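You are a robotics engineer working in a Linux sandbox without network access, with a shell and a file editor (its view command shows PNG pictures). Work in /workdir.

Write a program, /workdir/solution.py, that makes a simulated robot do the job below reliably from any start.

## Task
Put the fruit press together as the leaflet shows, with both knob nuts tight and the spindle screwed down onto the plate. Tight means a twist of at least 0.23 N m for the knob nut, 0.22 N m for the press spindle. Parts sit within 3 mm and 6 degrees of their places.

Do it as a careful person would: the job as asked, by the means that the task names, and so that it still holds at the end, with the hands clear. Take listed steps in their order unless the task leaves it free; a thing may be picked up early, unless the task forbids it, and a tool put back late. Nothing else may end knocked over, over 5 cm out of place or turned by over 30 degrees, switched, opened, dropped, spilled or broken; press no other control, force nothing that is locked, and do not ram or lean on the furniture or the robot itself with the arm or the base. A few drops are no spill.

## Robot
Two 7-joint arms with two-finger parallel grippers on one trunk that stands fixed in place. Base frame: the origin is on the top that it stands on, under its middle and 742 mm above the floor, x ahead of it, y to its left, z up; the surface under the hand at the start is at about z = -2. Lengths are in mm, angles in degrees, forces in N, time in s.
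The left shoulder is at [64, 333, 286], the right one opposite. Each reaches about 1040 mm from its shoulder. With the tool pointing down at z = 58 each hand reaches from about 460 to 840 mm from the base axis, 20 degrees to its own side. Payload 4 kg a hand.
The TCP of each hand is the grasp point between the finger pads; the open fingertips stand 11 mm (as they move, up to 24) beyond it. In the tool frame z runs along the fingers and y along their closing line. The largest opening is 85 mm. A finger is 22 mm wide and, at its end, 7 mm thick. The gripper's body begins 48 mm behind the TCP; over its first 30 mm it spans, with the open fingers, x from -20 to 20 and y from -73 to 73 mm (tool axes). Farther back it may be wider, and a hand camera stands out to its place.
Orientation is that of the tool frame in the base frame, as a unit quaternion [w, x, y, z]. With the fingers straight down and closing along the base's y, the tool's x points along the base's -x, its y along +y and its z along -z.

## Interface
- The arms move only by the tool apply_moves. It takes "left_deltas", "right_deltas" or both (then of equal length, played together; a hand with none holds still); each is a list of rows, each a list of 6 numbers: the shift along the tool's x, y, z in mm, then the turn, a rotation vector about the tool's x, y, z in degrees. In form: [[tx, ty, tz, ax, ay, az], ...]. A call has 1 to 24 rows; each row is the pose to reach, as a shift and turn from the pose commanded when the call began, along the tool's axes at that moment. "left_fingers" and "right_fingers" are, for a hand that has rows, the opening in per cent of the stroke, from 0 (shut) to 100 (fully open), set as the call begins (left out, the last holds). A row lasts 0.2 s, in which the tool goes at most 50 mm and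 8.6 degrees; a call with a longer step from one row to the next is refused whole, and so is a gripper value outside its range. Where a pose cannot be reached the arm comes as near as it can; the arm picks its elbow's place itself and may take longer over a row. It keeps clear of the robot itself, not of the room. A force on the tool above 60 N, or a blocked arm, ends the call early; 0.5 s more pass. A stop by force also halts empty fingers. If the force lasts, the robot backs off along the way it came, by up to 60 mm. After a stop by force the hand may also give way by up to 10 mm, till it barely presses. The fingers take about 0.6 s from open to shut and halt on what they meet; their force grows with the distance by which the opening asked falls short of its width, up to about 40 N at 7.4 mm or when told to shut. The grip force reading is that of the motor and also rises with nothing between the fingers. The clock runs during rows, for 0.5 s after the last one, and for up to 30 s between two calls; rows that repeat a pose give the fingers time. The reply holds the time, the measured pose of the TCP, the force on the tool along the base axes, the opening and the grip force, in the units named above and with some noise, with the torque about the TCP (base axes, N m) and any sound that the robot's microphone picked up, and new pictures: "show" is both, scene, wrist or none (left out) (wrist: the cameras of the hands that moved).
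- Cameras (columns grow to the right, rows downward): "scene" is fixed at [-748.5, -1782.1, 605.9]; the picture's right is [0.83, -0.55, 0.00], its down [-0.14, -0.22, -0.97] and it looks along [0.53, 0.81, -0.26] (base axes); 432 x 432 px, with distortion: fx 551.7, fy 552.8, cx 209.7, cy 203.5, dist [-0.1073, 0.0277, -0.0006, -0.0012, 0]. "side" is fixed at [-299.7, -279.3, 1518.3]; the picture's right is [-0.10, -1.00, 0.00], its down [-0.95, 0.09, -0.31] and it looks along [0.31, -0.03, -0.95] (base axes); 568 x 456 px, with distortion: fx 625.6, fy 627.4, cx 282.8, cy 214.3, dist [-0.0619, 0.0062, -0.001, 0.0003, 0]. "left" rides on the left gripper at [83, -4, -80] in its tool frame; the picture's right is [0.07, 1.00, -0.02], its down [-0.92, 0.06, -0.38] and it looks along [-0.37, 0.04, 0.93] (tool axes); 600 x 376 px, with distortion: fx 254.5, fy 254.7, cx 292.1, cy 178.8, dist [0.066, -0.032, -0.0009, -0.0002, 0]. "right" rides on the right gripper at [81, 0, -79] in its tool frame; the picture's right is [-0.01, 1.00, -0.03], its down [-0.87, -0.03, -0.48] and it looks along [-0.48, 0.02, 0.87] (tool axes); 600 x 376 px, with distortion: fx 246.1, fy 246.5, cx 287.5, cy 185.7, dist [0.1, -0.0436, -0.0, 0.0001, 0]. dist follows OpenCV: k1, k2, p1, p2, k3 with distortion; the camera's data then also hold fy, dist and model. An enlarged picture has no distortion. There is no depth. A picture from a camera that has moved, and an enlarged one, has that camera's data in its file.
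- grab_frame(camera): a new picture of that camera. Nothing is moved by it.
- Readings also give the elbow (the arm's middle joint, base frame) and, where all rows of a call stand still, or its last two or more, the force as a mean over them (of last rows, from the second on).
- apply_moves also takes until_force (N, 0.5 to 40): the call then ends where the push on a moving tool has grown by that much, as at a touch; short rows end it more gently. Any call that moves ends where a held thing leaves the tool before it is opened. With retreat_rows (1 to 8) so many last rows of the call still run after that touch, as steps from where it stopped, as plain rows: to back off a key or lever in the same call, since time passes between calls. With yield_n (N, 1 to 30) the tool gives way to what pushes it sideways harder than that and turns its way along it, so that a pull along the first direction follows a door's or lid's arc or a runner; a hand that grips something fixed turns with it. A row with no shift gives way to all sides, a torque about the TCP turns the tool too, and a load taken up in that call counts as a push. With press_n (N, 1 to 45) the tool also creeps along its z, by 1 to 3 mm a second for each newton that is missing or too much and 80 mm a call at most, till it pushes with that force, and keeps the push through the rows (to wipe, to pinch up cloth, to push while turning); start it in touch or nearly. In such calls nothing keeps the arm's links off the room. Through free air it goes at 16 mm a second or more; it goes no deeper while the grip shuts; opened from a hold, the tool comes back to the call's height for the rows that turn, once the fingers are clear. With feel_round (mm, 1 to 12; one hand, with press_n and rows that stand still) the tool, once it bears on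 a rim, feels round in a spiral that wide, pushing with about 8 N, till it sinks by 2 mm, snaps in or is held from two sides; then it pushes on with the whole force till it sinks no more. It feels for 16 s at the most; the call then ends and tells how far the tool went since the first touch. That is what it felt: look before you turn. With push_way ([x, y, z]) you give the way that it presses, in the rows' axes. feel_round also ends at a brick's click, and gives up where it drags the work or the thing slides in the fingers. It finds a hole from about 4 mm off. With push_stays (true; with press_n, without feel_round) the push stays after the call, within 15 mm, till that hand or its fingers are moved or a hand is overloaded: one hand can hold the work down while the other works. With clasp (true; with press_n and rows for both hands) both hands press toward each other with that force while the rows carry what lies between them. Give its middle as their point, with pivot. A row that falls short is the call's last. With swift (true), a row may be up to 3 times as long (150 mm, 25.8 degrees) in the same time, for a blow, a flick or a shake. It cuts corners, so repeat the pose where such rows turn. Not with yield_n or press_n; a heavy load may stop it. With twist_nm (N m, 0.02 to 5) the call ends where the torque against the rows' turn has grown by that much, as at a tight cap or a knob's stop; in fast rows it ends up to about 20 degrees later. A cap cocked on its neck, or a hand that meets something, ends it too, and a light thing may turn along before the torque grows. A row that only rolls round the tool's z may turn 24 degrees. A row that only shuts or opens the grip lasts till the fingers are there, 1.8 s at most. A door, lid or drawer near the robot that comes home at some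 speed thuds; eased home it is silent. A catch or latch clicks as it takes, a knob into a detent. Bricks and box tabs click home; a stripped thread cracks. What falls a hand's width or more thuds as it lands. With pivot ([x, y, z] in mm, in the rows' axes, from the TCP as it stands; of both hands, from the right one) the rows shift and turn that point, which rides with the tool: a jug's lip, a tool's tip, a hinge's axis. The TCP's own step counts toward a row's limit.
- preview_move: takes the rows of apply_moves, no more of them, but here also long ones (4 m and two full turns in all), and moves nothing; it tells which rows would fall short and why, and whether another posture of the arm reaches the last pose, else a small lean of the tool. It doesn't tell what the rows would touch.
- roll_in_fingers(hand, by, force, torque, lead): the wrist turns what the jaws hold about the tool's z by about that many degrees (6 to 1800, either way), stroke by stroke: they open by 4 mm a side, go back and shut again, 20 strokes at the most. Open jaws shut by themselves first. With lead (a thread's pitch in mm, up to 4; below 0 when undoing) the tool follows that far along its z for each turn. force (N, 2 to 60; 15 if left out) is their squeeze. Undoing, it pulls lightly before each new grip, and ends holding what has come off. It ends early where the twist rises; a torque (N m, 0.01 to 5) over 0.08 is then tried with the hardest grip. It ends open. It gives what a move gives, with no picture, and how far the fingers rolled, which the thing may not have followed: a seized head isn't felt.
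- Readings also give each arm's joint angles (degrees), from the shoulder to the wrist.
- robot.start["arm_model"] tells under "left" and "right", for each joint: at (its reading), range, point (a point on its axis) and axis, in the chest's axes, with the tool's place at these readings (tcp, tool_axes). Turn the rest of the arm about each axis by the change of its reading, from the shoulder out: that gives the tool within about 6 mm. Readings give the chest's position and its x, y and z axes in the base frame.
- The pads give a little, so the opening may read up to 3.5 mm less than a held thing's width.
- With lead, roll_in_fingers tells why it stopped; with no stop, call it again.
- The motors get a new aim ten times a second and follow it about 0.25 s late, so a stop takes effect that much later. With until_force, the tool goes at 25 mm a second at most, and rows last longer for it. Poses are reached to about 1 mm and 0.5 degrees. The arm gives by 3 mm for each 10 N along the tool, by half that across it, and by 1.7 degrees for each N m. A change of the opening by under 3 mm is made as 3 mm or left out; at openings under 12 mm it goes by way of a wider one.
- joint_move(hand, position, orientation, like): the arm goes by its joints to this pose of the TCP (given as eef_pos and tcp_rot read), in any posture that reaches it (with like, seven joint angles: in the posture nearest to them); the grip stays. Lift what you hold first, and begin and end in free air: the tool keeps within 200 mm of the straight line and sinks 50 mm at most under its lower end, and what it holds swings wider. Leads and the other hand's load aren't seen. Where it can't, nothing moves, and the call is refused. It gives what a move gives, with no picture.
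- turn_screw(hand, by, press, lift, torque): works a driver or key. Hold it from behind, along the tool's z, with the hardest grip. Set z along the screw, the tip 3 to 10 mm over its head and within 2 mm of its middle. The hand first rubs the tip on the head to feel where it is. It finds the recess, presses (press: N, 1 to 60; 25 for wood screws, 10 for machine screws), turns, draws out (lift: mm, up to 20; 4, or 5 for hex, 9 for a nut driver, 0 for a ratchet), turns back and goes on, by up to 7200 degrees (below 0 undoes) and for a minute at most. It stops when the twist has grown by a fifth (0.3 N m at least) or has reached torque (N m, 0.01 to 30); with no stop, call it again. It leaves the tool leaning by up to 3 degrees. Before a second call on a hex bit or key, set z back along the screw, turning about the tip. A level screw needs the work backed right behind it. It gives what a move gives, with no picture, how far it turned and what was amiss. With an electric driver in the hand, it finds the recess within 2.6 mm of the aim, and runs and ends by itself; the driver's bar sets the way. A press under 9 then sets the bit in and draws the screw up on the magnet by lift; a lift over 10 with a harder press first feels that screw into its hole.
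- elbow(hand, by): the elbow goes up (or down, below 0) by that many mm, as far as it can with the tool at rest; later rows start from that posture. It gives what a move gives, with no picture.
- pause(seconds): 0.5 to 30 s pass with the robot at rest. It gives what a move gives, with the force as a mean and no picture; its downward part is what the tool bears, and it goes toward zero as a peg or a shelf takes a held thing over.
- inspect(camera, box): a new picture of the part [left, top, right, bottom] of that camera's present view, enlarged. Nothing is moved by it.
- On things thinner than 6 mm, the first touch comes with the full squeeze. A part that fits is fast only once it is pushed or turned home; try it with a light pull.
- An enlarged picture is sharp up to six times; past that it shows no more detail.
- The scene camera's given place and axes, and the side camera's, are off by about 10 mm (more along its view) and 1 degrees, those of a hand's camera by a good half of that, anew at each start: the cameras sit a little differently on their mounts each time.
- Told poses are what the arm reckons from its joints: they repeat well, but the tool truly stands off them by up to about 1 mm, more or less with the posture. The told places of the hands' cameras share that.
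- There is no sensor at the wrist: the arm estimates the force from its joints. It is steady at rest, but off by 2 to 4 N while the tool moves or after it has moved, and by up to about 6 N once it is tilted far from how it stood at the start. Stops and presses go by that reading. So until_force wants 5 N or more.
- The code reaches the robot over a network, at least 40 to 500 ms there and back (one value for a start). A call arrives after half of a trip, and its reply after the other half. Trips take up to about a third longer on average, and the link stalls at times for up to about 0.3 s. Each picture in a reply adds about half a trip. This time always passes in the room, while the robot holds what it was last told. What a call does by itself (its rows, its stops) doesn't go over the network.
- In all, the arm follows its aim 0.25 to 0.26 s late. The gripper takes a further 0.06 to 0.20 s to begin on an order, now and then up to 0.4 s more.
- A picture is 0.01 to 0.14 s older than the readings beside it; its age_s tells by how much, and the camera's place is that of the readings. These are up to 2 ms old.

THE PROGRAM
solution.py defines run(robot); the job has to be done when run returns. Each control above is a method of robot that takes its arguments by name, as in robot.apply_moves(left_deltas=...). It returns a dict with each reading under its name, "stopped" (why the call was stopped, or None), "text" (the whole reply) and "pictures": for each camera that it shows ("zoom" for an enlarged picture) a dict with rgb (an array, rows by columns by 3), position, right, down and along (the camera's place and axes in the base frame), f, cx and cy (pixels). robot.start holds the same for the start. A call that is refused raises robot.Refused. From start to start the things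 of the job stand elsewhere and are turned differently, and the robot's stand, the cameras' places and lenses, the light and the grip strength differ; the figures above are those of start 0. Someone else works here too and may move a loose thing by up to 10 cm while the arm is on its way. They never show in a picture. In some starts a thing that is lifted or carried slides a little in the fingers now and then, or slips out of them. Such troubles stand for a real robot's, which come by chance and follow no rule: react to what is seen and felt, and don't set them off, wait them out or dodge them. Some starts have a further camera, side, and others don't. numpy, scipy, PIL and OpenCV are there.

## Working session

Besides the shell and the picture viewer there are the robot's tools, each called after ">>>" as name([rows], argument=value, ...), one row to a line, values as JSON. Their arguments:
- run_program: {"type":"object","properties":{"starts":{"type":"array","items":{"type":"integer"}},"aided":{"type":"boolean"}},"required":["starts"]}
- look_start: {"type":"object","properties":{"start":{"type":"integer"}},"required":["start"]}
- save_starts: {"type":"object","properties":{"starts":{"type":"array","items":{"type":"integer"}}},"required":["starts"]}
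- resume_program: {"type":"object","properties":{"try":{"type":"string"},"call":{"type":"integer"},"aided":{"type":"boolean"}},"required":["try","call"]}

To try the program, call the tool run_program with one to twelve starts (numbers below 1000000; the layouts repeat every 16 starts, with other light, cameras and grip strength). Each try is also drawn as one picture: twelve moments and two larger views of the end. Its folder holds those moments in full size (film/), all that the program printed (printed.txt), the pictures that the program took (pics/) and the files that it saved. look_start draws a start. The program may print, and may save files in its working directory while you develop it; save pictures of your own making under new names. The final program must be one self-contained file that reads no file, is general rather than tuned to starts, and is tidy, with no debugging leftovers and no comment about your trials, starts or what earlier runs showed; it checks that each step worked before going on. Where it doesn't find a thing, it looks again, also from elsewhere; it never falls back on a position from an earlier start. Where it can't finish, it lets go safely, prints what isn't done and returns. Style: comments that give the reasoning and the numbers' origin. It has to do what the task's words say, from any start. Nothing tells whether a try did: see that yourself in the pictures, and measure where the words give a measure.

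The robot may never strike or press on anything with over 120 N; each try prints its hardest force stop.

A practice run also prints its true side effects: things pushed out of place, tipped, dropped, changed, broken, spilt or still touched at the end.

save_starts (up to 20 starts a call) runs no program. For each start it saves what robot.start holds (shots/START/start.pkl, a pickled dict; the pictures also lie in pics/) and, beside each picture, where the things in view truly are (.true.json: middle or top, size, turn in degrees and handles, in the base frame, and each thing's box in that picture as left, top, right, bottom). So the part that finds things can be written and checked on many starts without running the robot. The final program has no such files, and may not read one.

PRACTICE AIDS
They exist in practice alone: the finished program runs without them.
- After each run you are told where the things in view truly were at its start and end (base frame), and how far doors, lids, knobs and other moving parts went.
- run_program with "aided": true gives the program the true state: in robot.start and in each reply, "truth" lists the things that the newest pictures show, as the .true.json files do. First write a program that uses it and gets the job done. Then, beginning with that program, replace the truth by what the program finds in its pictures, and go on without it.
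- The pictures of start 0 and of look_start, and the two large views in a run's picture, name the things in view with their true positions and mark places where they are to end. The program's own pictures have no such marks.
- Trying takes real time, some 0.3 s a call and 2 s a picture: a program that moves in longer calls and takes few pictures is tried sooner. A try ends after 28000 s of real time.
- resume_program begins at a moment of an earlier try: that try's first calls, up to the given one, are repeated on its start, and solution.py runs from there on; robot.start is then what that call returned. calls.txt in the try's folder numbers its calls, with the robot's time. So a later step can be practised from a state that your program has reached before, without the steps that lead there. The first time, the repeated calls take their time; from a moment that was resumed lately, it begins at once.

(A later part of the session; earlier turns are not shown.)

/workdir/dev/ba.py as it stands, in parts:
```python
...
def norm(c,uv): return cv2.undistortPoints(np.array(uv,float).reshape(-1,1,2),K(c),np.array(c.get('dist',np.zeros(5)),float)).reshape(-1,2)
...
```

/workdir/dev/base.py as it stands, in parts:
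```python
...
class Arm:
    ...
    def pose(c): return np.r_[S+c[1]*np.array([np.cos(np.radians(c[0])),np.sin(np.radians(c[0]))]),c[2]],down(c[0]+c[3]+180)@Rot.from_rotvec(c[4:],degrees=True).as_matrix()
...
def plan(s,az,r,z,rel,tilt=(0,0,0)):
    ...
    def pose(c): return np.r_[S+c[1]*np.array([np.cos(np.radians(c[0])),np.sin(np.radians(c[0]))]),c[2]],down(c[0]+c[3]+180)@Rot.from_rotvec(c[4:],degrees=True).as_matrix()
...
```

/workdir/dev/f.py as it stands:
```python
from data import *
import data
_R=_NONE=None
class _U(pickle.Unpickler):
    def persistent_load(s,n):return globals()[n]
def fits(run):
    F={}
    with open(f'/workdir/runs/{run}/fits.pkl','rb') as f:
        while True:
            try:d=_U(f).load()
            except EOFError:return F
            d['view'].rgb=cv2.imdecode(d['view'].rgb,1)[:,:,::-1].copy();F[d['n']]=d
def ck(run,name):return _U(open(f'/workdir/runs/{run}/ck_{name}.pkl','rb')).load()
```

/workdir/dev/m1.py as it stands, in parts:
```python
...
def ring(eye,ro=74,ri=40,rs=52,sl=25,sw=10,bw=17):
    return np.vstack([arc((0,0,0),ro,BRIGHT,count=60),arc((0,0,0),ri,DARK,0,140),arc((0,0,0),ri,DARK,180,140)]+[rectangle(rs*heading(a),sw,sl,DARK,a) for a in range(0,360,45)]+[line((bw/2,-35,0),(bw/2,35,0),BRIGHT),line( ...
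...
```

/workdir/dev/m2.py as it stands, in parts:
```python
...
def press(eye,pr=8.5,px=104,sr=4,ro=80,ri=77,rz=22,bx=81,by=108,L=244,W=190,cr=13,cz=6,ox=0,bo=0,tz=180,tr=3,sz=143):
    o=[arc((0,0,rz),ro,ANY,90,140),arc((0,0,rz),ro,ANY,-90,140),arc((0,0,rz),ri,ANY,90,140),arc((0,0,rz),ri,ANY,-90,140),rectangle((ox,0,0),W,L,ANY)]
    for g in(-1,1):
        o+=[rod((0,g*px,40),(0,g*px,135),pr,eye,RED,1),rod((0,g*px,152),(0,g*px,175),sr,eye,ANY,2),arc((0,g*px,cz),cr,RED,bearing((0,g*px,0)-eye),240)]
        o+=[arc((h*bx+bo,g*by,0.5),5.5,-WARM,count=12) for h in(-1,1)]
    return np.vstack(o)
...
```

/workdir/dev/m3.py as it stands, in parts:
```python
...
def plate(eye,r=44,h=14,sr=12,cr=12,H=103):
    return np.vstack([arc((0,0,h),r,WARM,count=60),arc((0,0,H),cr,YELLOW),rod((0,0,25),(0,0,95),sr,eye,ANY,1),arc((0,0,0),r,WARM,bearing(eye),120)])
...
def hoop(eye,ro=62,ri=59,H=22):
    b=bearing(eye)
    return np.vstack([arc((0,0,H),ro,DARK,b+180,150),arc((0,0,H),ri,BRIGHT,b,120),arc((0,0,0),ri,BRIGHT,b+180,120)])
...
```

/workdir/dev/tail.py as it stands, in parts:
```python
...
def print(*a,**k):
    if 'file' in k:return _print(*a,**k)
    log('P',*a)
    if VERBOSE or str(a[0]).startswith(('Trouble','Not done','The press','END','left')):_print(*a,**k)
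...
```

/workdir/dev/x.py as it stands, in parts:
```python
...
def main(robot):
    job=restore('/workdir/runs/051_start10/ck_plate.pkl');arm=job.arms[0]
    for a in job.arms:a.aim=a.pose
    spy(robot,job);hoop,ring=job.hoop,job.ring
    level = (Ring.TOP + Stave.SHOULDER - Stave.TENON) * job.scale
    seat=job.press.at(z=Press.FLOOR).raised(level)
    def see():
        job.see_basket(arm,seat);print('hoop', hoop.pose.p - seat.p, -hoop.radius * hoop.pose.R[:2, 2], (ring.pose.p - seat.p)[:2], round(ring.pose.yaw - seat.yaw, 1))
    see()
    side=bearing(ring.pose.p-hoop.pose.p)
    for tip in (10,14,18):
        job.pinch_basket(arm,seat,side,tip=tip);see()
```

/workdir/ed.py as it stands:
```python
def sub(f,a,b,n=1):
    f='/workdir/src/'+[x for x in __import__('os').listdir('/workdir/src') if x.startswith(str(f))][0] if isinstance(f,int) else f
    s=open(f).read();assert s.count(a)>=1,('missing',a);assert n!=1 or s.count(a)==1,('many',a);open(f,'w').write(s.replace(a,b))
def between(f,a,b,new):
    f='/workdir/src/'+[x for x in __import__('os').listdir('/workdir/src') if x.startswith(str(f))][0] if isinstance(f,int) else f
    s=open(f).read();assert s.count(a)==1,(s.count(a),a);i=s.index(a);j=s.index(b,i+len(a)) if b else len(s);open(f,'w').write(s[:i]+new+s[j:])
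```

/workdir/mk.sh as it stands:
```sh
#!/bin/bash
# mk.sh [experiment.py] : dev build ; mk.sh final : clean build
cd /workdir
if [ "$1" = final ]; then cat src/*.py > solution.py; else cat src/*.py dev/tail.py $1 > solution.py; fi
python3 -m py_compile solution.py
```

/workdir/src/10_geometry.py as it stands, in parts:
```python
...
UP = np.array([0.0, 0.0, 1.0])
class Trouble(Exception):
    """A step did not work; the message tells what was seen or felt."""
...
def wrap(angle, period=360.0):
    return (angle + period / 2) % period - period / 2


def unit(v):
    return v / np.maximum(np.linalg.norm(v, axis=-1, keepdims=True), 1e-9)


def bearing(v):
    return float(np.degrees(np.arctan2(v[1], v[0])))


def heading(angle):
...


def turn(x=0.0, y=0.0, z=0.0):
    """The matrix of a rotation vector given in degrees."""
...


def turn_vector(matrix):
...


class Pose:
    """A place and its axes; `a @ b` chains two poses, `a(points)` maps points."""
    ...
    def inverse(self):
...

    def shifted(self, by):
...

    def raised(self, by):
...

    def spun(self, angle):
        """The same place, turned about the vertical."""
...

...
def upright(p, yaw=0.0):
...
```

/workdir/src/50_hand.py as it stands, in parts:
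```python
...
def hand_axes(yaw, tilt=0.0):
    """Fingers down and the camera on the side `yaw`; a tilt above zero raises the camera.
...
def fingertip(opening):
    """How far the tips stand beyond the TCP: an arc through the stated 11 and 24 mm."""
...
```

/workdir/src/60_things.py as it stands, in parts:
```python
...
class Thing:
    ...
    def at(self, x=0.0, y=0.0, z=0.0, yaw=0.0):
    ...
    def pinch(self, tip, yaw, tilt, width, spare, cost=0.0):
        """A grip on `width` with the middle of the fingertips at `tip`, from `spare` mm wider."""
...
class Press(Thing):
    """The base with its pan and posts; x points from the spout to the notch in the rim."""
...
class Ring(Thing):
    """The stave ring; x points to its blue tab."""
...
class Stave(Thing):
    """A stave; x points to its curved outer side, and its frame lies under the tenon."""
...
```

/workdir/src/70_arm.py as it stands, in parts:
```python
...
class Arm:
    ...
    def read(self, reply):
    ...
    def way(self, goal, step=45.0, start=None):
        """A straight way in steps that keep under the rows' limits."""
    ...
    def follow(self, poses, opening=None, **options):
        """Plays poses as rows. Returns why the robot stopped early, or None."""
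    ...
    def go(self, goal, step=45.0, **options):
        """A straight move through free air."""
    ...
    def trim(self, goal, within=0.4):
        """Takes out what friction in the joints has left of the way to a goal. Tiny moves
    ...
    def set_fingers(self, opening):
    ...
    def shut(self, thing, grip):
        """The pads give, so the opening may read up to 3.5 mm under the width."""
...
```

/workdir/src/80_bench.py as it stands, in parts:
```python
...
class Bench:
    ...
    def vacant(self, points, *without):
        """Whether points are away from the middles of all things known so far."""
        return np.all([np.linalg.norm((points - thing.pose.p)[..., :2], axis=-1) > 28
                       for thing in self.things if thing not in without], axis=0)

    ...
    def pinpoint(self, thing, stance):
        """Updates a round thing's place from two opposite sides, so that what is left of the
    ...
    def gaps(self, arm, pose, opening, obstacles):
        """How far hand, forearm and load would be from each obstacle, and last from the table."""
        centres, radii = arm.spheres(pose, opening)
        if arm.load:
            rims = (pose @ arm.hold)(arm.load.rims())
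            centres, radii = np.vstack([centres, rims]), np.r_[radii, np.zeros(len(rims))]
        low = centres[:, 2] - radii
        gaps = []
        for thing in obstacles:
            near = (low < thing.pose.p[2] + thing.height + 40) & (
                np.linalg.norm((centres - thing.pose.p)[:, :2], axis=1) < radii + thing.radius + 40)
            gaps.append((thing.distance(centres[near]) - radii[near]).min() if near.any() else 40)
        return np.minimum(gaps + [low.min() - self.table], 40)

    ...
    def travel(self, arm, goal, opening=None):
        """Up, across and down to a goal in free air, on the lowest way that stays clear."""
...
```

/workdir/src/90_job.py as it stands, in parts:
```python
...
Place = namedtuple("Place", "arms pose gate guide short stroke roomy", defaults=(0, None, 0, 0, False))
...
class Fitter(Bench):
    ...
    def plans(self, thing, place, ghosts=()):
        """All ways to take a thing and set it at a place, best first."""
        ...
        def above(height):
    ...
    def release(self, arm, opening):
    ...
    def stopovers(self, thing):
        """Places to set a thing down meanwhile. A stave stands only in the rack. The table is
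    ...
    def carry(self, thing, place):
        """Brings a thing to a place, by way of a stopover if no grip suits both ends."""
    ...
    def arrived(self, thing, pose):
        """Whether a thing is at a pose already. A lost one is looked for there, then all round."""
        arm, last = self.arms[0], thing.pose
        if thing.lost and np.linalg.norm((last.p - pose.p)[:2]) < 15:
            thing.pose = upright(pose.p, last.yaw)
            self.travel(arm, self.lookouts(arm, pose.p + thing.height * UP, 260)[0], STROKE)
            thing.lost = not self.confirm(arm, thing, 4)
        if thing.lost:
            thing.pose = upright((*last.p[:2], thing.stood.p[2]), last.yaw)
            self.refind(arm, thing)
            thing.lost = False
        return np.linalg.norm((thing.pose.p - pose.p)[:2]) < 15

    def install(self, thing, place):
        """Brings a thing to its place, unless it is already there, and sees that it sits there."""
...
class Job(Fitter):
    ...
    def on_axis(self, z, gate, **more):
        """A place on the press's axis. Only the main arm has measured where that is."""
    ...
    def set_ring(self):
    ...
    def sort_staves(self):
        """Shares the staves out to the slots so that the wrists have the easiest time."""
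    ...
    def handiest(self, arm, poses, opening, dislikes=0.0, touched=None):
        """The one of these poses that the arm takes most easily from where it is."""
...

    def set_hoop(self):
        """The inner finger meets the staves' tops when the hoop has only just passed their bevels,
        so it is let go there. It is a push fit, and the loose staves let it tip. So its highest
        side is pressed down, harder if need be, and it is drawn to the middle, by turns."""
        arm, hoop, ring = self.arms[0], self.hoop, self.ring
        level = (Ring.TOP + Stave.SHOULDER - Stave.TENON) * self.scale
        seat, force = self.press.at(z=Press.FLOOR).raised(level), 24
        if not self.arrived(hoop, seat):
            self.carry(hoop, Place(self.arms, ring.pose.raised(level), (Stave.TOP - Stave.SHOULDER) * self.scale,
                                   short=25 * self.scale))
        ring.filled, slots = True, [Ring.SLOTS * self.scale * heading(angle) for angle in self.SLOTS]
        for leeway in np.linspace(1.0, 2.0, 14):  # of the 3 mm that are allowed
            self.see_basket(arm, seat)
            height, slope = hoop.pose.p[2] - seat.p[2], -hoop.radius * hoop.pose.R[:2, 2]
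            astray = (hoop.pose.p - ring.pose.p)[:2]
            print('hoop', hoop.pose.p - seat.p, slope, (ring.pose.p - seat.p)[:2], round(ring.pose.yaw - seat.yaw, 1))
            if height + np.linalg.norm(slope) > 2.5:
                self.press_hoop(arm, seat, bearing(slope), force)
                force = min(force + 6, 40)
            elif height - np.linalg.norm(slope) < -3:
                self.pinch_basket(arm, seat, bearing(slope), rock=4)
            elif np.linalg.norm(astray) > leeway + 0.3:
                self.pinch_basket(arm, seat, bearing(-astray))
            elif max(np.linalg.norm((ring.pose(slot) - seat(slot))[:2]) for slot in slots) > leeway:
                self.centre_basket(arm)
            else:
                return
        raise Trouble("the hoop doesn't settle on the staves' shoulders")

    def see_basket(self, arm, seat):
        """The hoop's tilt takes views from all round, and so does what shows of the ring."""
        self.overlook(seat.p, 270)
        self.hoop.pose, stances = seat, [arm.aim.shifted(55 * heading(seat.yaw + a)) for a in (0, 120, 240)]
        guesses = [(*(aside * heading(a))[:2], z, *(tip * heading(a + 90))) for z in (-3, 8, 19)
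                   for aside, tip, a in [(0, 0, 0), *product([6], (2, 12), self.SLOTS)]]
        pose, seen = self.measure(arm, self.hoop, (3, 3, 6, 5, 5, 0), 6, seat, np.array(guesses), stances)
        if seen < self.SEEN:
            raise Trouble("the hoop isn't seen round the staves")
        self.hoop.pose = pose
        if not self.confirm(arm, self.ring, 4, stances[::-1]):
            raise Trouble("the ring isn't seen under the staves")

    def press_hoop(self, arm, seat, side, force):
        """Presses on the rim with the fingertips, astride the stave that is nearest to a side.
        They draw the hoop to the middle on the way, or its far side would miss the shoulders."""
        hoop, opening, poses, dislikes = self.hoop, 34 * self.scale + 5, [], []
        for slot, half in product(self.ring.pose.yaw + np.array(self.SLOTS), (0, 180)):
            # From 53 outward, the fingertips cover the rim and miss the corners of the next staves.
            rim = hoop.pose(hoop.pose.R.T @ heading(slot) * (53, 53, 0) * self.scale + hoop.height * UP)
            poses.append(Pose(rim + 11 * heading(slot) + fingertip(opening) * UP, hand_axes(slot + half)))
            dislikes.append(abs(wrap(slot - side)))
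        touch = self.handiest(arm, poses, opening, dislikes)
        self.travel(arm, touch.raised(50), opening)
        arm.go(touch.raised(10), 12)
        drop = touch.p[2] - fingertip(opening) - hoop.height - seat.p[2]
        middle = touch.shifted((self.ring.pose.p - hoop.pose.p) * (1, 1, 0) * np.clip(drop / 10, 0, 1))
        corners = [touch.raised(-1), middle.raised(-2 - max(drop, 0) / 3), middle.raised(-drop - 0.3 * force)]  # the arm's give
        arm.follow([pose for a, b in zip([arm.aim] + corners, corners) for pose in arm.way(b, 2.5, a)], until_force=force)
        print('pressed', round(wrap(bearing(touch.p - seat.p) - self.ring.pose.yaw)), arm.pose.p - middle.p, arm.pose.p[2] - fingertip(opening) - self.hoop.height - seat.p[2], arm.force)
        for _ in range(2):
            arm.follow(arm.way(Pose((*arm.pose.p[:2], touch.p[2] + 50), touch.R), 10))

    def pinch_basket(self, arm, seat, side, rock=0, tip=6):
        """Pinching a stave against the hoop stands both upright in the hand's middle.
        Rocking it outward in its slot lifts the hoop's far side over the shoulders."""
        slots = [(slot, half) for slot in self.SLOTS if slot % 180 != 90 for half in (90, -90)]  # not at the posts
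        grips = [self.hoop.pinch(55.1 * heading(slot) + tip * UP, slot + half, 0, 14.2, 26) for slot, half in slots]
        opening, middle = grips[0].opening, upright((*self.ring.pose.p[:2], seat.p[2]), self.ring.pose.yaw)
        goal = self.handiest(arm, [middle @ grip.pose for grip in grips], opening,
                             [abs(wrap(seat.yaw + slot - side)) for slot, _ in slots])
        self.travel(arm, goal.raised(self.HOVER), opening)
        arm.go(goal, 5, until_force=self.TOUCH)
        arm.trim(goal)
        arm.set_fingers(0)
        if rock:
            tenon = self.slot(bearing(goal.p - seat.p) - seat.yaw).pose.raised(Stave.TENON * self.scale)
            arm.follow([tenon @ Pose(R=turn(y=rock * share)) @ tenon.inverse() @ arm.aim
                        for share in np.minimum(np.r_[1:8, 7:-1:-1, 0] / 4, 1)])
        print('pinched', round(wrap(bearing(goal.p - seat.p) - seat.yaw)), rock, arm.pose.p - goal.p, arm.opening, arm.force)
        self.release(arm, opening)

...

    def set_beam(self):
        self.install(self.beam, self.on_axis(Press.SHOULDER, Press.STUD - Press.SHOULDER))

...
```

>>> resume_program(try="051_start10", call=426, aided=true)

```text
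start 10: the program ran to its end; ended at 916 s after 83 calls; force stops 0; side effects: none; picture: runs/054_start10/film.png
truly, at the start (base frame, mm): stave ring middle [293.0, 86.0, 2.0], turned -84.0 degrees; stave middle [179.0, -367.0, 50.0], turned 101.0 degrees; stave middle [188.0, -413.0, 50.0], turned 101.0 degrees; stave middle [197.0, -459.0, 50.0], turned 101.0 degrees; stave middle [206.0, -505.0, 50.0], turned 101.0 degrees; stave middle [237.0, -356.0, 50.0], turned -82.0 degrees; stave middle [245.0, -402.0, 50.0], turned -79.0 degrees; stave middle [254.0, -448.0, 50.0], turned -79.0 degrees; stave middle [263.0, -494.0, 50.0], turned -79.0 degrees; iron hoop middle [474.0, -624.0, 1.0], turned -103.0 degrees; pressing plate middle [478.0, -325.0, 39.0], turned -67.0 degrees; cross beam middle [120.0, -21.0, 6.0], turned -96.0 degrees; knob nut middle [162.0, 224.0, -1.0], turned -103.0 degrees; knob nut middle [74.0, 185.0, -1.0], turned -109.0 degrees; press spindle middle [313.0, 264.0, 41.0], turned -52.0 degrees; leaflet middle [604.0, 14.0, 119.0], turned -91.0 degrees
truly, at the end (base frame, mm): stave ring middle [366.0, -144.0, 26.0], turned -79.0 degrees; stave middle [365.0, -197.0, 75.0], turned -168.0 degrees; stave middle [405.0, -137.0, 75.0], turned -79.0 degrees; stave middle [397.0, -175.0, 75.0], turned -124.0 degrees; stave middle [327.0, -189.0, 75.0], turned 145.0 degrees; stave middle [304.0, -156.0, 75.0], turned 100.0 degrees; stave middle [384.0, -104.0, 75.0], turned -35.0 degrees; stave middle [313.0, -117.0, 75.0], turned 55.0 degrees; stave middle [346.0, -95.0, 75.0], turned 9.0 degrees; iron hoop middle [352.0, -147.0, 110.0], turned -33.0 degrees; pressing plate middle [478.0, -325.0, 39.0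], turned -67.0 degrees; cross beam middle [120.0, -21.0, 6.0], turned -96.0 degrees; knob nut middle [162.0, 224.0, -1.0], turned -103.0 degrees; knob nut middle [74.0, 185.0, -1.0], turned -109.0 degrees; press spindle middle [313.0, 264.0, 41.0], turned -52.0 degrees; leaflet middle [604.0, 14.0, 119.0], turned -91.0 degrees
hoop [-3.79 -1.66 -0.35] [1.1  0.44] [-0.33 -1.22] 0.5
   true ([-3.7, -1.8, 0.5], 1) ([0.2, -0.8, 0.4], 0.3) 8 0:-2/2 1:-2/2 7:-1/2
pinched -1 0 [-0.24 -0.05  0.35] 12.8 [ 0.4 -0.7  0.8]
   true ([-0.7, -1.8, 2.5], 1) ([0.2, -0.8, 0.4], 0.3) 8 
hoop [-3.44 -2.15 -0.48] [1.74 0.81] [-0.18 -1.35] 0.6
   true ([-3.7, -1.8, 0.5], 1) ([0.2, -0.8, 0.4], 0.3) 8 0:-2/2 1:-2/2 7:-1/2
pinched -1 0 [-0.17  0.01  0.61] 12.8 [ 0.9 -0.7  1.2]
   true ([-0.7, -1.8, 2.5], 1) ([0.2, -0.8, 0.4], 0.3) 8 
hoop [-3.54 -2.14 -0.58] [0.79 0.59] [-0.29 -1.32] -0.4
   true ([-3.7, -1.8, 0.5], 1) ([0.2, -0.8, 0.4], 0.3) 8 0:-2/2 1:-2/2
pinched -2 0 [ 0.16 -0.1   0.47] 12.8 [0.7 0.1 1.1]
   true ([-0.7, -0.8, 2.5], 1) ([0.2, -0.8, 0.4], 0.3) 8 
hoop [-3.19 -1.9   0.04] [0.77 0.15] [-0.35 -1.2 ] 0.4
   true ([-3.7, -1.8, 0.5], 1) ([0.2, -0.8, 0.4], 0.3) 8
```

```bash
cd /workdir && python3 - <<'E'
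from ed import *
sub('dev/x.py','''    for tip in (10,14,18):
        job.pinch_basket(arm,seat,side,tip=tip);see()''','''    job.press_hoop(arm,seat,side,40);see()
    job.pinch_basket(arm,seat,side);see()''')
E
./mk.sh dev/x.py
```

```text
(no output)
```

>>> resume_program(try="051_start10", call=426, aided=true)

```text
start 10: the program ran to its end; ended at 878 s after 59 calls; force stops 0; side effects: none; picture: runs/055_start10/film.png
truly, at the start (base frame, mm): stave ring middle [293.0, 86.0, 2.0], turned -84.0 degrees; stave middle [179.0, -367.0, 50.0], turned 101.0 degrees; stave middle [188.0, -413.0, 50.0], turned 101.0 degrees; stave middle [197.0, -459.0, 50.0], turned 101.0 degrees; stave middle [206.0, -505.0, 50.0], turned 101.0 degrees; stave middle [237.0, -356.0, 50.0], turned -82.0 degrees; stave middle [245.0, -402.0, 50.0], turned -79.0 degrees; stave middle [254.0, -448.0, 50.0], turned -79.0 degrees; stave middle [263.0, -494.0, 50.0], turned -79.0 degrees; iron hoop middle [474.0, -624.0, 1.0], turned -103.0 degrees; pressing plate middle [478.0, -325.0, 39.0], turned -67.0 degrees; cross beam middle [120.0, -21.0, 6.0], turned -96.0 degrees; knob nut middle [162.0, 224.0, -1.0], turned -103.0 degrees; knob nut middle [74.0, 185.0, -1.0], turned -109.0 degrees; press spindle middle [313.0, 264.0, 41.0], turned -52.0 degrees; leaflet middle [604.0, 14.0, 119.0], turned -91.0 degrees
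truly, at the end (base frame, mm): stave ring middle [366.0, -144.0, 26.0], turned -79.0 degrees; stave middle [365.0, -196.0, 75.0], turned -168.0 degrees; stave middle [406.0, -136.0, 75.0], turned -80.0 degrees; stave middle [397.0, -174.0, 75.0], turned -125.0 degrees; stave middle [327.0, -189.0, 75.0], turned 146.0 degrees; stave middle [305.0, -156.0, 75.0], turned 100.0 degrees; stave middle [385.0, -103.0, 75.0], turned -35.0 degrees; stave middle [313.0, -117.0, 75.0], turned 55.0 degrees; stave middle [346.0, -95.0, 75.0], turned 10.0 degrees; iron hoop middle [353.0, -144.0, 110.0], turned -34.0 degrees; pressing plate middle [478.0, -325.0, 39.0], turned -67.0 degrees; cross beam middle [120.0, -21.0, 6.0], turned -96.0 degrees; knob nut middle [162.0, 224.0, -1.0], turned -103.0 degrees; knob nut middle [74.0, 185.0, -1.0], turned -109.0 degrees; press spindle middle [313.0, 264.0, 41.0], turned -52.0 degrees; leaflet middle [604.0, 14.0, 119.0], turned -91.0 degrees
hoop [-3.88 -1.78 -0.39] [1.34 0.53] [-0.28 -1.23] 0.6
   true ([-3.7, -1.8, 0.5], 1) ([0.2, -0.8, 0.4], 0.3) 8 0:-2/2 1:-2/2 7:-1/2
pressed -1 [ 3.4   0.89 -1.16] -0.34876936908716516 [ 0.3 -0.7 22.6]
   true ([-0.7, 1.2, 1.5], 2) ([0.2, -0.8, 0.4], 0.3) 8 7:-1/2
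hoop [-3.58  0.16 -0.21] [0.64 0.15] [-0.26 -0.67] 0.5
   true ([-3.7, 0.2, 0.5], 1) ([0.2, -0.8, 0.4], 0.3) 8 0:-2/2 7:-1/2
pinched 0 0 [-0.31 -0.06 -0.  ] 12.5 [0.  0.  1.8]
   true ([-1.7, -0.8, 1.5], 1) ([0.2, -0.8, 0.4], 0.3) 8 
hoop [-2.49  0.74 -0.84] [ 0.06 -0.41] [-0.2  -1.44] 0.8
   true ([-2.7, 1.2, 0.5], 1) ([0.2, -0.8, 0.4], 0.3) 8 7:-1/2
```

```bash
cd /workdir && python3 - <<'E'
from ed import *
sub(90,'def pinch_basket(self, arm, seat, side, rock=0, tip=6):','def pinch_basket(self, arm, seat, side, rock=0):')
sub(90,'heading(slot) + tip * UP, slot + half, 0, 14.2, 26)','heading(slot) + 6 * UP, slot + half, 0, 14.2, 26)')
sub('dev/x.py','''    job.press_hoop(arm,seat,side,40);see()
    job.pinch_basket(arm,seat,side);see()''','''    self=job
    def drag(over):
        astray=(hoop.pose.p-ring.pose.p)*(1,1,0);side=bearing(astray)
        opening, poses, dislikes = 34 * self.scale + 5, [], []
        for slot, half in product(self.ring.pose.yaw + np.array(self.SLOTS), (0, 180)):
            rim = hoop.pose(hoop.pose.R.T @ heading(slot) * (53, 53, 0) * self.scale + hoop.height * UP)
            poses.append(Pose(rim + 11 * heading(slot) + fingertip(opening) * UP, hand_axes(slot + half)))
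            dislikes.append(abs(wrap(slot - side)))
        touch = self.handiest(arm, poses, opening, dislikes)
        self.travel(arm, touch.raised(50), opening)
        arm.go(touch.raised(2), 12)
        arm.follow([arm.aim]*6+[arm.aim.shifted(-s*(astray+over*unit(astray))) for s in np.minimum(np.arange(1,10)/6,1)],press_n=20)
        print('pressed',arm.pose.p-touch.p,arm.force)
        for _ in range(2):
            arm.follow(arm.way(Pose((*arm.pose.p[:2], touch.p[2] + 50), touch.R), 10))
    drag(1.5);see()
    if np.linalg.norm((hoop.pose.p-ring.pose.p)[:2])>1.3:drag(3);see()''')
E
./mk.sh dev/x.py
```

```text
(no output)
```

>>> resume_program(try="051_start10", call=426, aided=true)

```text
start 10: the program ran to its end; ended at 872 s after 59 calls; force stops 0; side effects: none; picture: runs/056_start10/film.png
truly, at the start (base frame, mm): stave ring middle [293.0, 86.0, 2.0], turned -84.0 degrees; stave middle [179.0, -367.0, 50.0], turned 101.0 degrees; stave middle [188.0, -413.0, 50.0], turned 101.0 degrees; stave middle [197.0, -459.0, 50.0], turned 101.0 degrees; stave middle [206.0, -505.0, 50.0], turned 101.0 degrees; stave middle [237.0, -356.0, 50.0], turned -82.0 degrees; stave middle [245.0, -402.0, 50.0], turned -79.0 degrees; stave middle [254.0, -448.0, 50.0], turned -79.0 degrees; stave middle [263.0, -494.0, 50.0], turned -79.0 degrees; iron hoop middle [474.0, -624.0, 1.0], turned -103.0 degrees; pressing plate middle [478.0, -325.0, 39.0], turned -67.0 degrees; cross beam middle [120.0, -21.0, 6.0], turned -96.0 degrees; knob nut middle [162.0, 224.0, -1.0], turned -103.0 degrees; knob nut middle [74.0, 185.0, -1.0], turned -109.0 degrees; press spindle middle [313.0, 264.0, 41.0], turned -52.0 degrees; leaflet middle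 [604.0, 14.0, 119.0], turned -91.0 degrees
truly, at the end (base frame, mm): stave ring middle [366.0, -144.0, 26.0], turned -79.0 degrees; stave middle [365.0, -197.0, 75.0], turned -168.0 degrees; stave middle [406.0, -136.0, 75.0], turned -80.0 degrees; stave middle [398.0, -175.0, 75.0], turned -124.0 degrees; stave middle [328.0, -188.0, 75.0], turned 146.0 degrees; stave middle [306.0, -156.0, 75.0], turned 100.0 degrees; stave middle [385.0, -104.0, 75.0], turned -36.0 degrees; stave middle [314.0, -118.0, 75.0], turned 55.0 degrees; stave middle [347.0, -95.0, 75.0], turned 9.0 degrees; iron hoop middle [354.0, -146.0, 110.0], turned -33.0 degrees; pressing plate middle [478.0, -325.0, 39.0], turned -67.0 degrees; cross beam middle [120.0, -21.0, 6.0], turned -96.0 degrees; knob nut middle [162.0, 224.0, -1.0], turned -103.0 degrees; knob nut middle [74.0, 185.0, -1.0], turned -109.0 degrees; press spindle middle [313.0, 264.0, 41.0], turned -52.0 degrees; leaflet middle [604.0, 14.0, 119.0], turned -91.0 degrees
hoop [-3.77 -1.8  -0.14] [ 1.07 -0.2 ] [-0.32 -1.26] 0.6
   true ([-3.7, -1.8, 0.5], 1) ([0.2, -0.8, 0.4], 0.3) 8 0:-2/2 1:-2/2 7:-1/2
pressed [ 2.09  0.89 -0.15] [-8.4 -0.5 20. ]
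   true ([-1.7, 0.2, 0.5], 1) ([0.2, -0.8, 0.4], 0.3) 8 4:-1/2 5:-1/2
hoop [-1.98  0.12 -0.01] [0.94 0.36] [-0.17 -0.56] 0.3
   true ([-1.7, 0.2, 0.5], 1) ([0.2, -0.8, 0.4], 0.3) 8 
pressed [ 1.66  1.2  -0.34] [-7.9  2.6 19.9]
   true ([-1.7, 0.2, 0.5], 1) ([0.2, -0.8, 0.4], 0.3) 8 3:-2/2 4:-2/2 5:-1/2
hoop [-1.29 -0.18 -0.06] [ 1.23 -0.2 ] [ 0.05 -0.56] 0.3
   true ([-1.7, -0.8, 0.5], 1) ([0.2, -0.8, 0.4], 0.3) 8 4:-1/2 5:-1/2
```

```bash
cd /workdir && cat ed.py && python3 - <<'E'
from ed import *
s=open('src/90_job.py').read()
a=s.index('    def set_hoop(self):');b=s.index('    def see_basket(')
s=s[:a]+'''    def set_hoop(self):
        """The inner finger meets the staves' tops when the hoop has only just passed their bevels,
        so it is let go there. It is a push fit, and the loose staves let it tip. So its highest
        side is pressed down, harder if need be, and it is drawn to the middle, by turns."""
        arm, hoop, ring = self.arms[0], self.hoop, self.ring
        level = (Ring.TOP + Stave.SHOULDER - Stave.TENON) * self.scale
        seat, force = self.press.at(z=Press.FLOOR).raised(level), 24
        if not self.arrived(hoop, seat):
            self.carry(hoop, Place(self.arms, ring.pose.raised(level), (Stave.TOP - Stave.SHOULDER) * self.scale,
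                                   short=25 * self.scale))
        ring.filled, slots = True, [Ring.SLOTS * self.scale * heading(angle) for angle in self.SLOTS]
        for leeway in np.linspace(1.0, 2.0, 16):  # of the 3 mm that are allowed
            self.see_basket(arm, seat)
            height, slope = hoop.pose.p[2] - seat.p[2], -hoop.radius * hoop.pose.R[:2, 2]
            middle = upright((*ring.pose.p[:2], seat.p[2]), ring.pose.yaw)
            astray, adrift = apart(hoop.pose.p, middle.p), max(apart(middle(slot), seat(slot)) for slot in slots)
            print('hoop', hoop.pose.p - seat.p, slope, (ring.pose.p - seat.p)[:2], round(ring.pose.yaw - seat.yaw, 1))
            if height + np.linalg.norm(slope) > 2.5:
                self.press_hoop(arm, middle, bearing(slope), force)
                force = min(force + 6, 40)
            elif height - np.linalg.norm(slope) < -3:
                self.pinch_basket(arm, middle, bearing(slope), rock=4)
            elif max(adrift, astray - 0.3, apart(hoop.pose.p, seat.p) - 0.5) < leeway:
                return
            elif astray > 3.8 * self.scale:  # its far side hangs over the shoulders
                self.pinch_basket(arm, middle, bearing(middle.p - hoop.pose.p))
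            elif astray > min(leeway + 0.3, adrift):
                self.draw_hoop(arm, middle)
            else:
                self.centre_basket(arm, seat)
        raise Trouble("the hoop doesn't settle on the staves' shoulders")

'''+s[b:]
a=s.index('    def press_hoop(self');b=s.index('    def set_beam(')
s=s[:a]+'''    @contextmanager
    def astride(self, arm, side):
        """Holds the fingertips over the hoop's rim, astride the stave that is nearest to a side,
        gives the pose at which they touch, and afterwards lifts them straight off."""
        hoop, opening, poses, dislikes = self.hoop, 34 * self.scale + 5, [], []
        for slot, half in product(self.ring.pose.yaw + np.array(self.SLOTS), (0, 180)):
            # From 53 outward, the fingertips cover the rim and miss the corners of the next staves.
            rim = hoop.pose(hoop.pose.R.T @ heading(slot) * (53, 53, 0) * self.scale + hoop.height * UP)
            poses.append(Pose(rim + 11 * heading(slot) + fingertip(opening) * UP, hand_axes(slot + half)))
            dislikes.append(abs(wrap(slot - side)))
        touch = self.handiest(arm, poses, opening, dislikes)
        self.travel(arm, touch.raised(50), opening)
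        arm.go(touch.raised(10), 12)
        yield touch
        print('pressed', round(wrap(bearing(touch.p - self.ring.pose.p) - self.ring.pose.yaw)), arm.pose.p - touch.p, arm.force)
        for _ in range(2):  # the first time, the rows count from an aim that is still too deep
            arm.follow(arm.way(Pose((*arm.pose.p[:2], touch.p[2] + 50), touch.R), 10))

    def press_hoop(self, arm, middle, side, force):
        """The fingertips draw the hoop to the middle on the way down, or its far side would miss the shoulders."""
        with self.astride(arm, side) as touch:
            drop = touch.p[2] - fingertip(arm.opening) - self.hoop.height - middle.p[2]
            drawn = touch.shifted((middle.p - self.hoop.pose.p) * (1, 1, 0) * np.clip(drop / 10, 0, 1))
            corners = [arm.aim, touch.raised(-1), drawn.raised(-2 - max(drop, 0) / 3),
                       drawn.raised(-drop - 0.3 * force)]  # the arm gives by 0.3 mm a newton
            arm.follow([pose for a, b in zip(corners, corners[1:]) for pose in arm.way(b, 2.5, a)], until_force=force)

    def draw_hoop(self, arm, middle):
        """Holds down the side that stands out and wipes it inward, 2 mm further for the arm's give."""
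        way = (middle.p - self.hoop.pose.p) * (1, 1, 0)
        with self.astride(arm, bearing(-way)) as touch:
            arm.go(touch.raised(2), 12)
            arm.follow([arm.aim.shifted(share * (way + 2 * unit(way))) for share in np.clip(np.arange(-5, 10) / 6, 0, 1)],
                       press_n=20)

    def pinch_basket(self, arm, middle, side, rock=0):
        """Pinching a stave against the hoop stands both upright in the hand's middle.
        Rocking it outward in its slot lifts the hoop's far side over the shoulders."""
        slots = [(slot, half) for slot in self.SLOTS if slot % 180 != 90 for half in (90, -90)]  # not at the posts
        grips = [self.hoop.pinch(55.1 * heading(slot) + 6 * UP, slot + half, 0, 14.2, 26) for slot, half in slots]
        goal = self.handiest(arm, [middle @ grip.pose for grip in grips], grips[0].opening,
                             [abs(wrap(middle.yaw + slot - side)) for slot, _ in slots])
        self.travel(arm, goal.raised(self.HOVER), grips[0].opening)
        arm.go(goal, 5, until_force=self.TOUCH)
        arm.trim(goal)
        arm.set_fingers(0)
        if rock:
            tenon = self.slot(bearing(goal.p - middle.p) - middle.yaw).pose.raised(Stave.TENON * self.scale)
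            arm.follow([tenon @ Pose(R=turn(y=rock * share)) @ tenon.inverse() @ arm.aim
                        for share in np.minimum(np.r_[1:8, 7:-1:-1, 0] / 4, 1)])
        print('pinched', round(wrap(bearing(goal.p - middle.p) - middle.yaw)), rock, arm.pose.p - goal.p, arm.opening, arm.force)
        self.release(arm, grips[0].opening)

    def centre_basket(self, arm, seat):
        """The ring has more play in the pan than is allowed, so it is slid to the middle by its tab.
        Where the leaflet leaves no room for that, a stave pulls it along, and gives by half the way."""
        ring, way = self.ring, (seat.p - self.ring.pose.p) * (1, 1, 0)
        grips = [ring.pinch((94, 0, 13), yaw, tilt, 22, 14) for yaw in (0, 180) for tilt in range(-20, 21, 5)]
        try:
            goal = self.handiest(arm, [ring.pose @ grip.pose for grip in grips], grips[0].opening,
                                 [grip.cost for grip in grips], [ring])
        except Trouble:
            self.pinch_basket(arm, seat.shifted(way), bearing(way))
            return
        self.travel(arm, goal.raised(self.HOVER), grips[0].opening)
        arm.go(goal, 5, until_force=self.TOUCH)
        arm.trim(goal)
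        arm.shut(ring, grips[0])
        print('pinched', 'tab', arm.pose.p - goal.p, arm.opening, arm.force)
        middle = arm.pose.inverse()(ring.pose.p)
        goal = upright(ring.pose.p + way, seat.yaw) @ ring.pose.inverse() @ arm.pose
        for _ in range(6):  # joints and ring stick, so the aim is moved on by what is still missing
            if max(apart(goal.p, arm.pose.p), apart(goal(middle), arm.pose(middle))) < 0.3:
                break
            skew = turn_vector(goal.R @ arm.pose.R.T)[2]
            arm.follow([arm.aim.shifted(0.7 * (goal.p - arm.pose.p)).spun(0.7 * skew)] * 2)
        self.release(arm, grips[0].opening)

    def set_plate(self):
        """The plate has play in the basket, so it is set again until it is under the spindle."""
        arm, place = self.arms[0], self.on_axis(Press.FLOOR + Ring.TOP, Stave.TOP - Stave.TENON, roomy=True)
        for leeway in np.linspace(1.0, 2.0, 5):
            if self.arrived(self.plate, place.pose):
                self.plate.pose = Pose((*self.plate.pose.p[:2], place.pose.p[2]))
                seen = self.pinpoint(self.plate, partial(arm.facing, place.pose.p, 300))
                print('plate', seen, self.plate.pose.p - place.pose.p)
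                if seen and apart(self.plate.pose.p, place.pose.p) < leeway:
                    return
            self.carry(self.plate, place)
        raise Trouble("the plate doesn't stay in the basket's middle")

'''+s[b:]
s=s.replace("np.linalg.norm((last.p - pose.p)[:2]) < 15","apart(last.p, pose.p) < 15").replace("np.linalg.norm((thing.pose.p - pose.p)[:2]) < 15","apart(thing.pose.p, pose.p) < 15")
open('src/90_job.py','w').write(s)
E
cat src/10_geometry.py
```

```text
def sub(f,a,b,n=1):
    f='/workdir/src/'+[x for x in __import__('os').listdir('/workdir/src') if x.startswith(str(f))][0] if isinstance(f,int) else f
    s=open(f).read();assert s.count(a)>=1,('missing',a);assert n!=1 or s.count(a)==1,('many',a);open(f,'w').write(s.replace(a,b))
def between(f,a,b,new):
    f='/workdir/src/'+[x for x in __import__('os').listdir('/workdir/src') if x.startswith(str(f))][0] if isinstance(f,int) else f
    s=open(f).read();assert s.count(a)==1,(s.count(a),a);i=s.index(a);j=s.index(b,i+len(a)) if b else len(s);open(f,'w').write(s[:i]+new+s[j:])
from collections import Counter, namedtuple
from functools import lru_cache, partial
from itertools import product

import cv2
import numpy as np
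from scipy import fft
from scipy.ndimage import gaussian_filter
from scipy.optimize import least_squares, linear_sum_assignment
from scipy.spatial import Delaunay
from scipy.spatial.transform import Rotation

UP = np.array([0.0, 0.0, 1.0])


class Trouble(Exception):
    """A step did not work; the message tells what was seen or felt."""


# ------------------------------------------------------------------------------ geometry

def wrap(angle, period=360.0):
    return (angle + period / 2) % period - period / 2


def unit(v):
    return v / np.maximum(np.linalg.norm(v, axis=-1, keepdims=True), 1e-9)


def bearing(v):
    return float(np.degrees(np.arctan2(v[1], v[0])))


def heading(angle):
    return np.array([np.cos(np.radians(angle)), np.sin(np.radians(angle)), 0.0])


def turn(x=0.0, y=0.0, z=0.0):
    """The matrix of a rotation vector given in degrees."""
    return cv2.Rodrigues(np.radians(np.array([x, y, z], float)))[0]


def turn_vector(matrix):
    return Rotation.from_matrix(matrix).as_rotvec(degrees=True)


class Pose:
    """A place and its axes; `a @ b` chains two poses, `a(points)` maps points."""

    def __init__(self, p=(0, 0, 0), R=np.eye(3)):
        self.p, self.R = np.array(p, float), np.array(R, float)

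    def __matmul__(self, other):
        return Pose(self(other.p), self.R @ other.R)

    def __call__(self, points):
        return np.asarray(points, float) @ self.R.T + self.p

    def inverse(self):
        return Pose(-self.R.T @ self.p, self.R.T)

    def shifted(self, by):
        return Pose(self.p + by, self.R)

    def raised(self, by):
        return self.shifted(by * UP)

    def spun(self, angle):
        """The same place, turned about the vertical."""
        return Pose(self.p, turn(z=angle) @ self.R)

    @property
    def yaw(self):
        return bearing(self.R[:, 0])

    @property
    def lean(self):
        """The angle between the z axis and the upward vertical."""
        return float(np.degrees(np.arccos(np.clip(self.R[2, 2], -1, 1))))


def upright(p, yaw=0.0):
    return Pose(p, turn(z=yaw))
```

```bash
cd /workdir && python3 - <<'E'
from ed import *
sub(10,'from functools import','from contextlib import contextmanager\nfrom functools import')
sub(10,'def bearing(v):','''def apart(a, b):
    """The distance between points as seen from above."""
    return np.linalg.norm((a - b)[..., :2], axis=-1)


def bearing(v):''')
sub(80,'''np.all([np.linalg.norm((points - thing.pose.p)[..., :2], axis=-1) > 28
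                       for thing in self.things if thing not in without], axis=0)''','''np.all([apart(points, thing.pose.p) > 28 for thing in self.things if thing not in without], axis=0)''')
sub(80,'''(
                np.linalg.norm((centres - thing.pose.p)[:, :2], axis=1) < radii + thing.radius + 40)''','''(apart(centres, thing.pose.p) < radii + thing.radius + 40)''')
E
./mk.sh; cd dev; cat > a4.py <<'E'
from f import *
import sys
j=ck('051_start13','stave1');arm=j.arms[0]
t=time.time();j.sort_staves();print(time.time()-t)
for n,st in enumerate(j.staves):
    pl=j.slot(j.SLOTS[n]);P=j.plans(st,pl)
    print(n,st.pose.p,[(p.arm.name,round(p.cost,1),round(p.grip.pose.yaw),round(np.degrees(np.arcsin(p.grip.pose.R[2,0])))) for p in P[:2]])
    if not P:
        for so in j.stopovers(st):
            a=j.plans(st,so);b=j.plans(Stave(so.pose,j.scale),pl) if a else []
            print('  so',so.pose.p,round(so.pose.yaw),a and round(a[0].cost,1),b and round(b[0].cost,1))
    st.stood=st.pose;st.pose=pl.pose
E
python3 a4.py
```

```text
3.6900014877319336
0 [123.12 211.33   0.77] [('left', np.float64(11.9), 90, -24), ('left', np.float64(16.0), 90, -32)]
1 [156.96 299.5    0.77] [('left', np.float64(25.0), -90, -48)]
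2 [140.04 255.42   0.77] [('left', np.float64(15.2), 180, -24), ('left', np.float64(17.1), 90, -32)]
3 [106.19 167.25   0.77] [('left', np.float64(8.0), 90, -16), ('left', np.float64(9.4), -90, 16)]
4 [171.96 192.58   0.77] [('left', np.float64(12.6), -90, -16), ('left', np.float64(13.5), 90, 16)]
5 [188.88 236.67   0.77] [('right', np.float64(13.5), 90, 0), ('right', np.float64(14.8), 90, 8)]
6 [155.04 148.5    0.77] [('left', np.float64(9.4), -90, -8), ('left', np.float64(10.9), -90, -16)]
7 [205.81 280.75   0.77] [('right', np.float64(14.1), 90, 0), ('right', np.float64(15.7), 90, 8)]
```

```bash
cd /workdir && python3 - <<'E'
from ed import *
between(90,'    def set_ring(self):','    def handiest(','''    def set_ring(self):
        self.install(self.ring, self.on_axis(Press.FLOOR, Press.RIM - Press.FLOOR, roomy=True))

    def sort_staves(self, first):
        """Shares the staves that are left out to the free slots so that the wrists have the
        easiest time. One that no grip suits as yet waits for its neighbours to go."""
        staves, places = self.staves[first:], [self.slot(angle) for angle in self.SLOTS[first:]]
        ghosts = [Stave(place.pose, self.scale) for place in places]
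        costs = [[min([plan.cost for plan in self.plans(stave, place, ghosts[:number])], default=500 - 20 * number)
                  for stave in staves] for number, place in enumerate(places)]
        self.staves[first:] = [staves[index] for index in linear_sum_assignment(costs)[1]]

    def set_stave(self, number):
        place = self.slot(self.SLOTS[number])
        if not self.arrived(self.staves[number], place.pose):
            self.sort_staves(number)
        self.install(self.staves[number], place)

''')
E
./mk.sh
```

```text
(no output)
```

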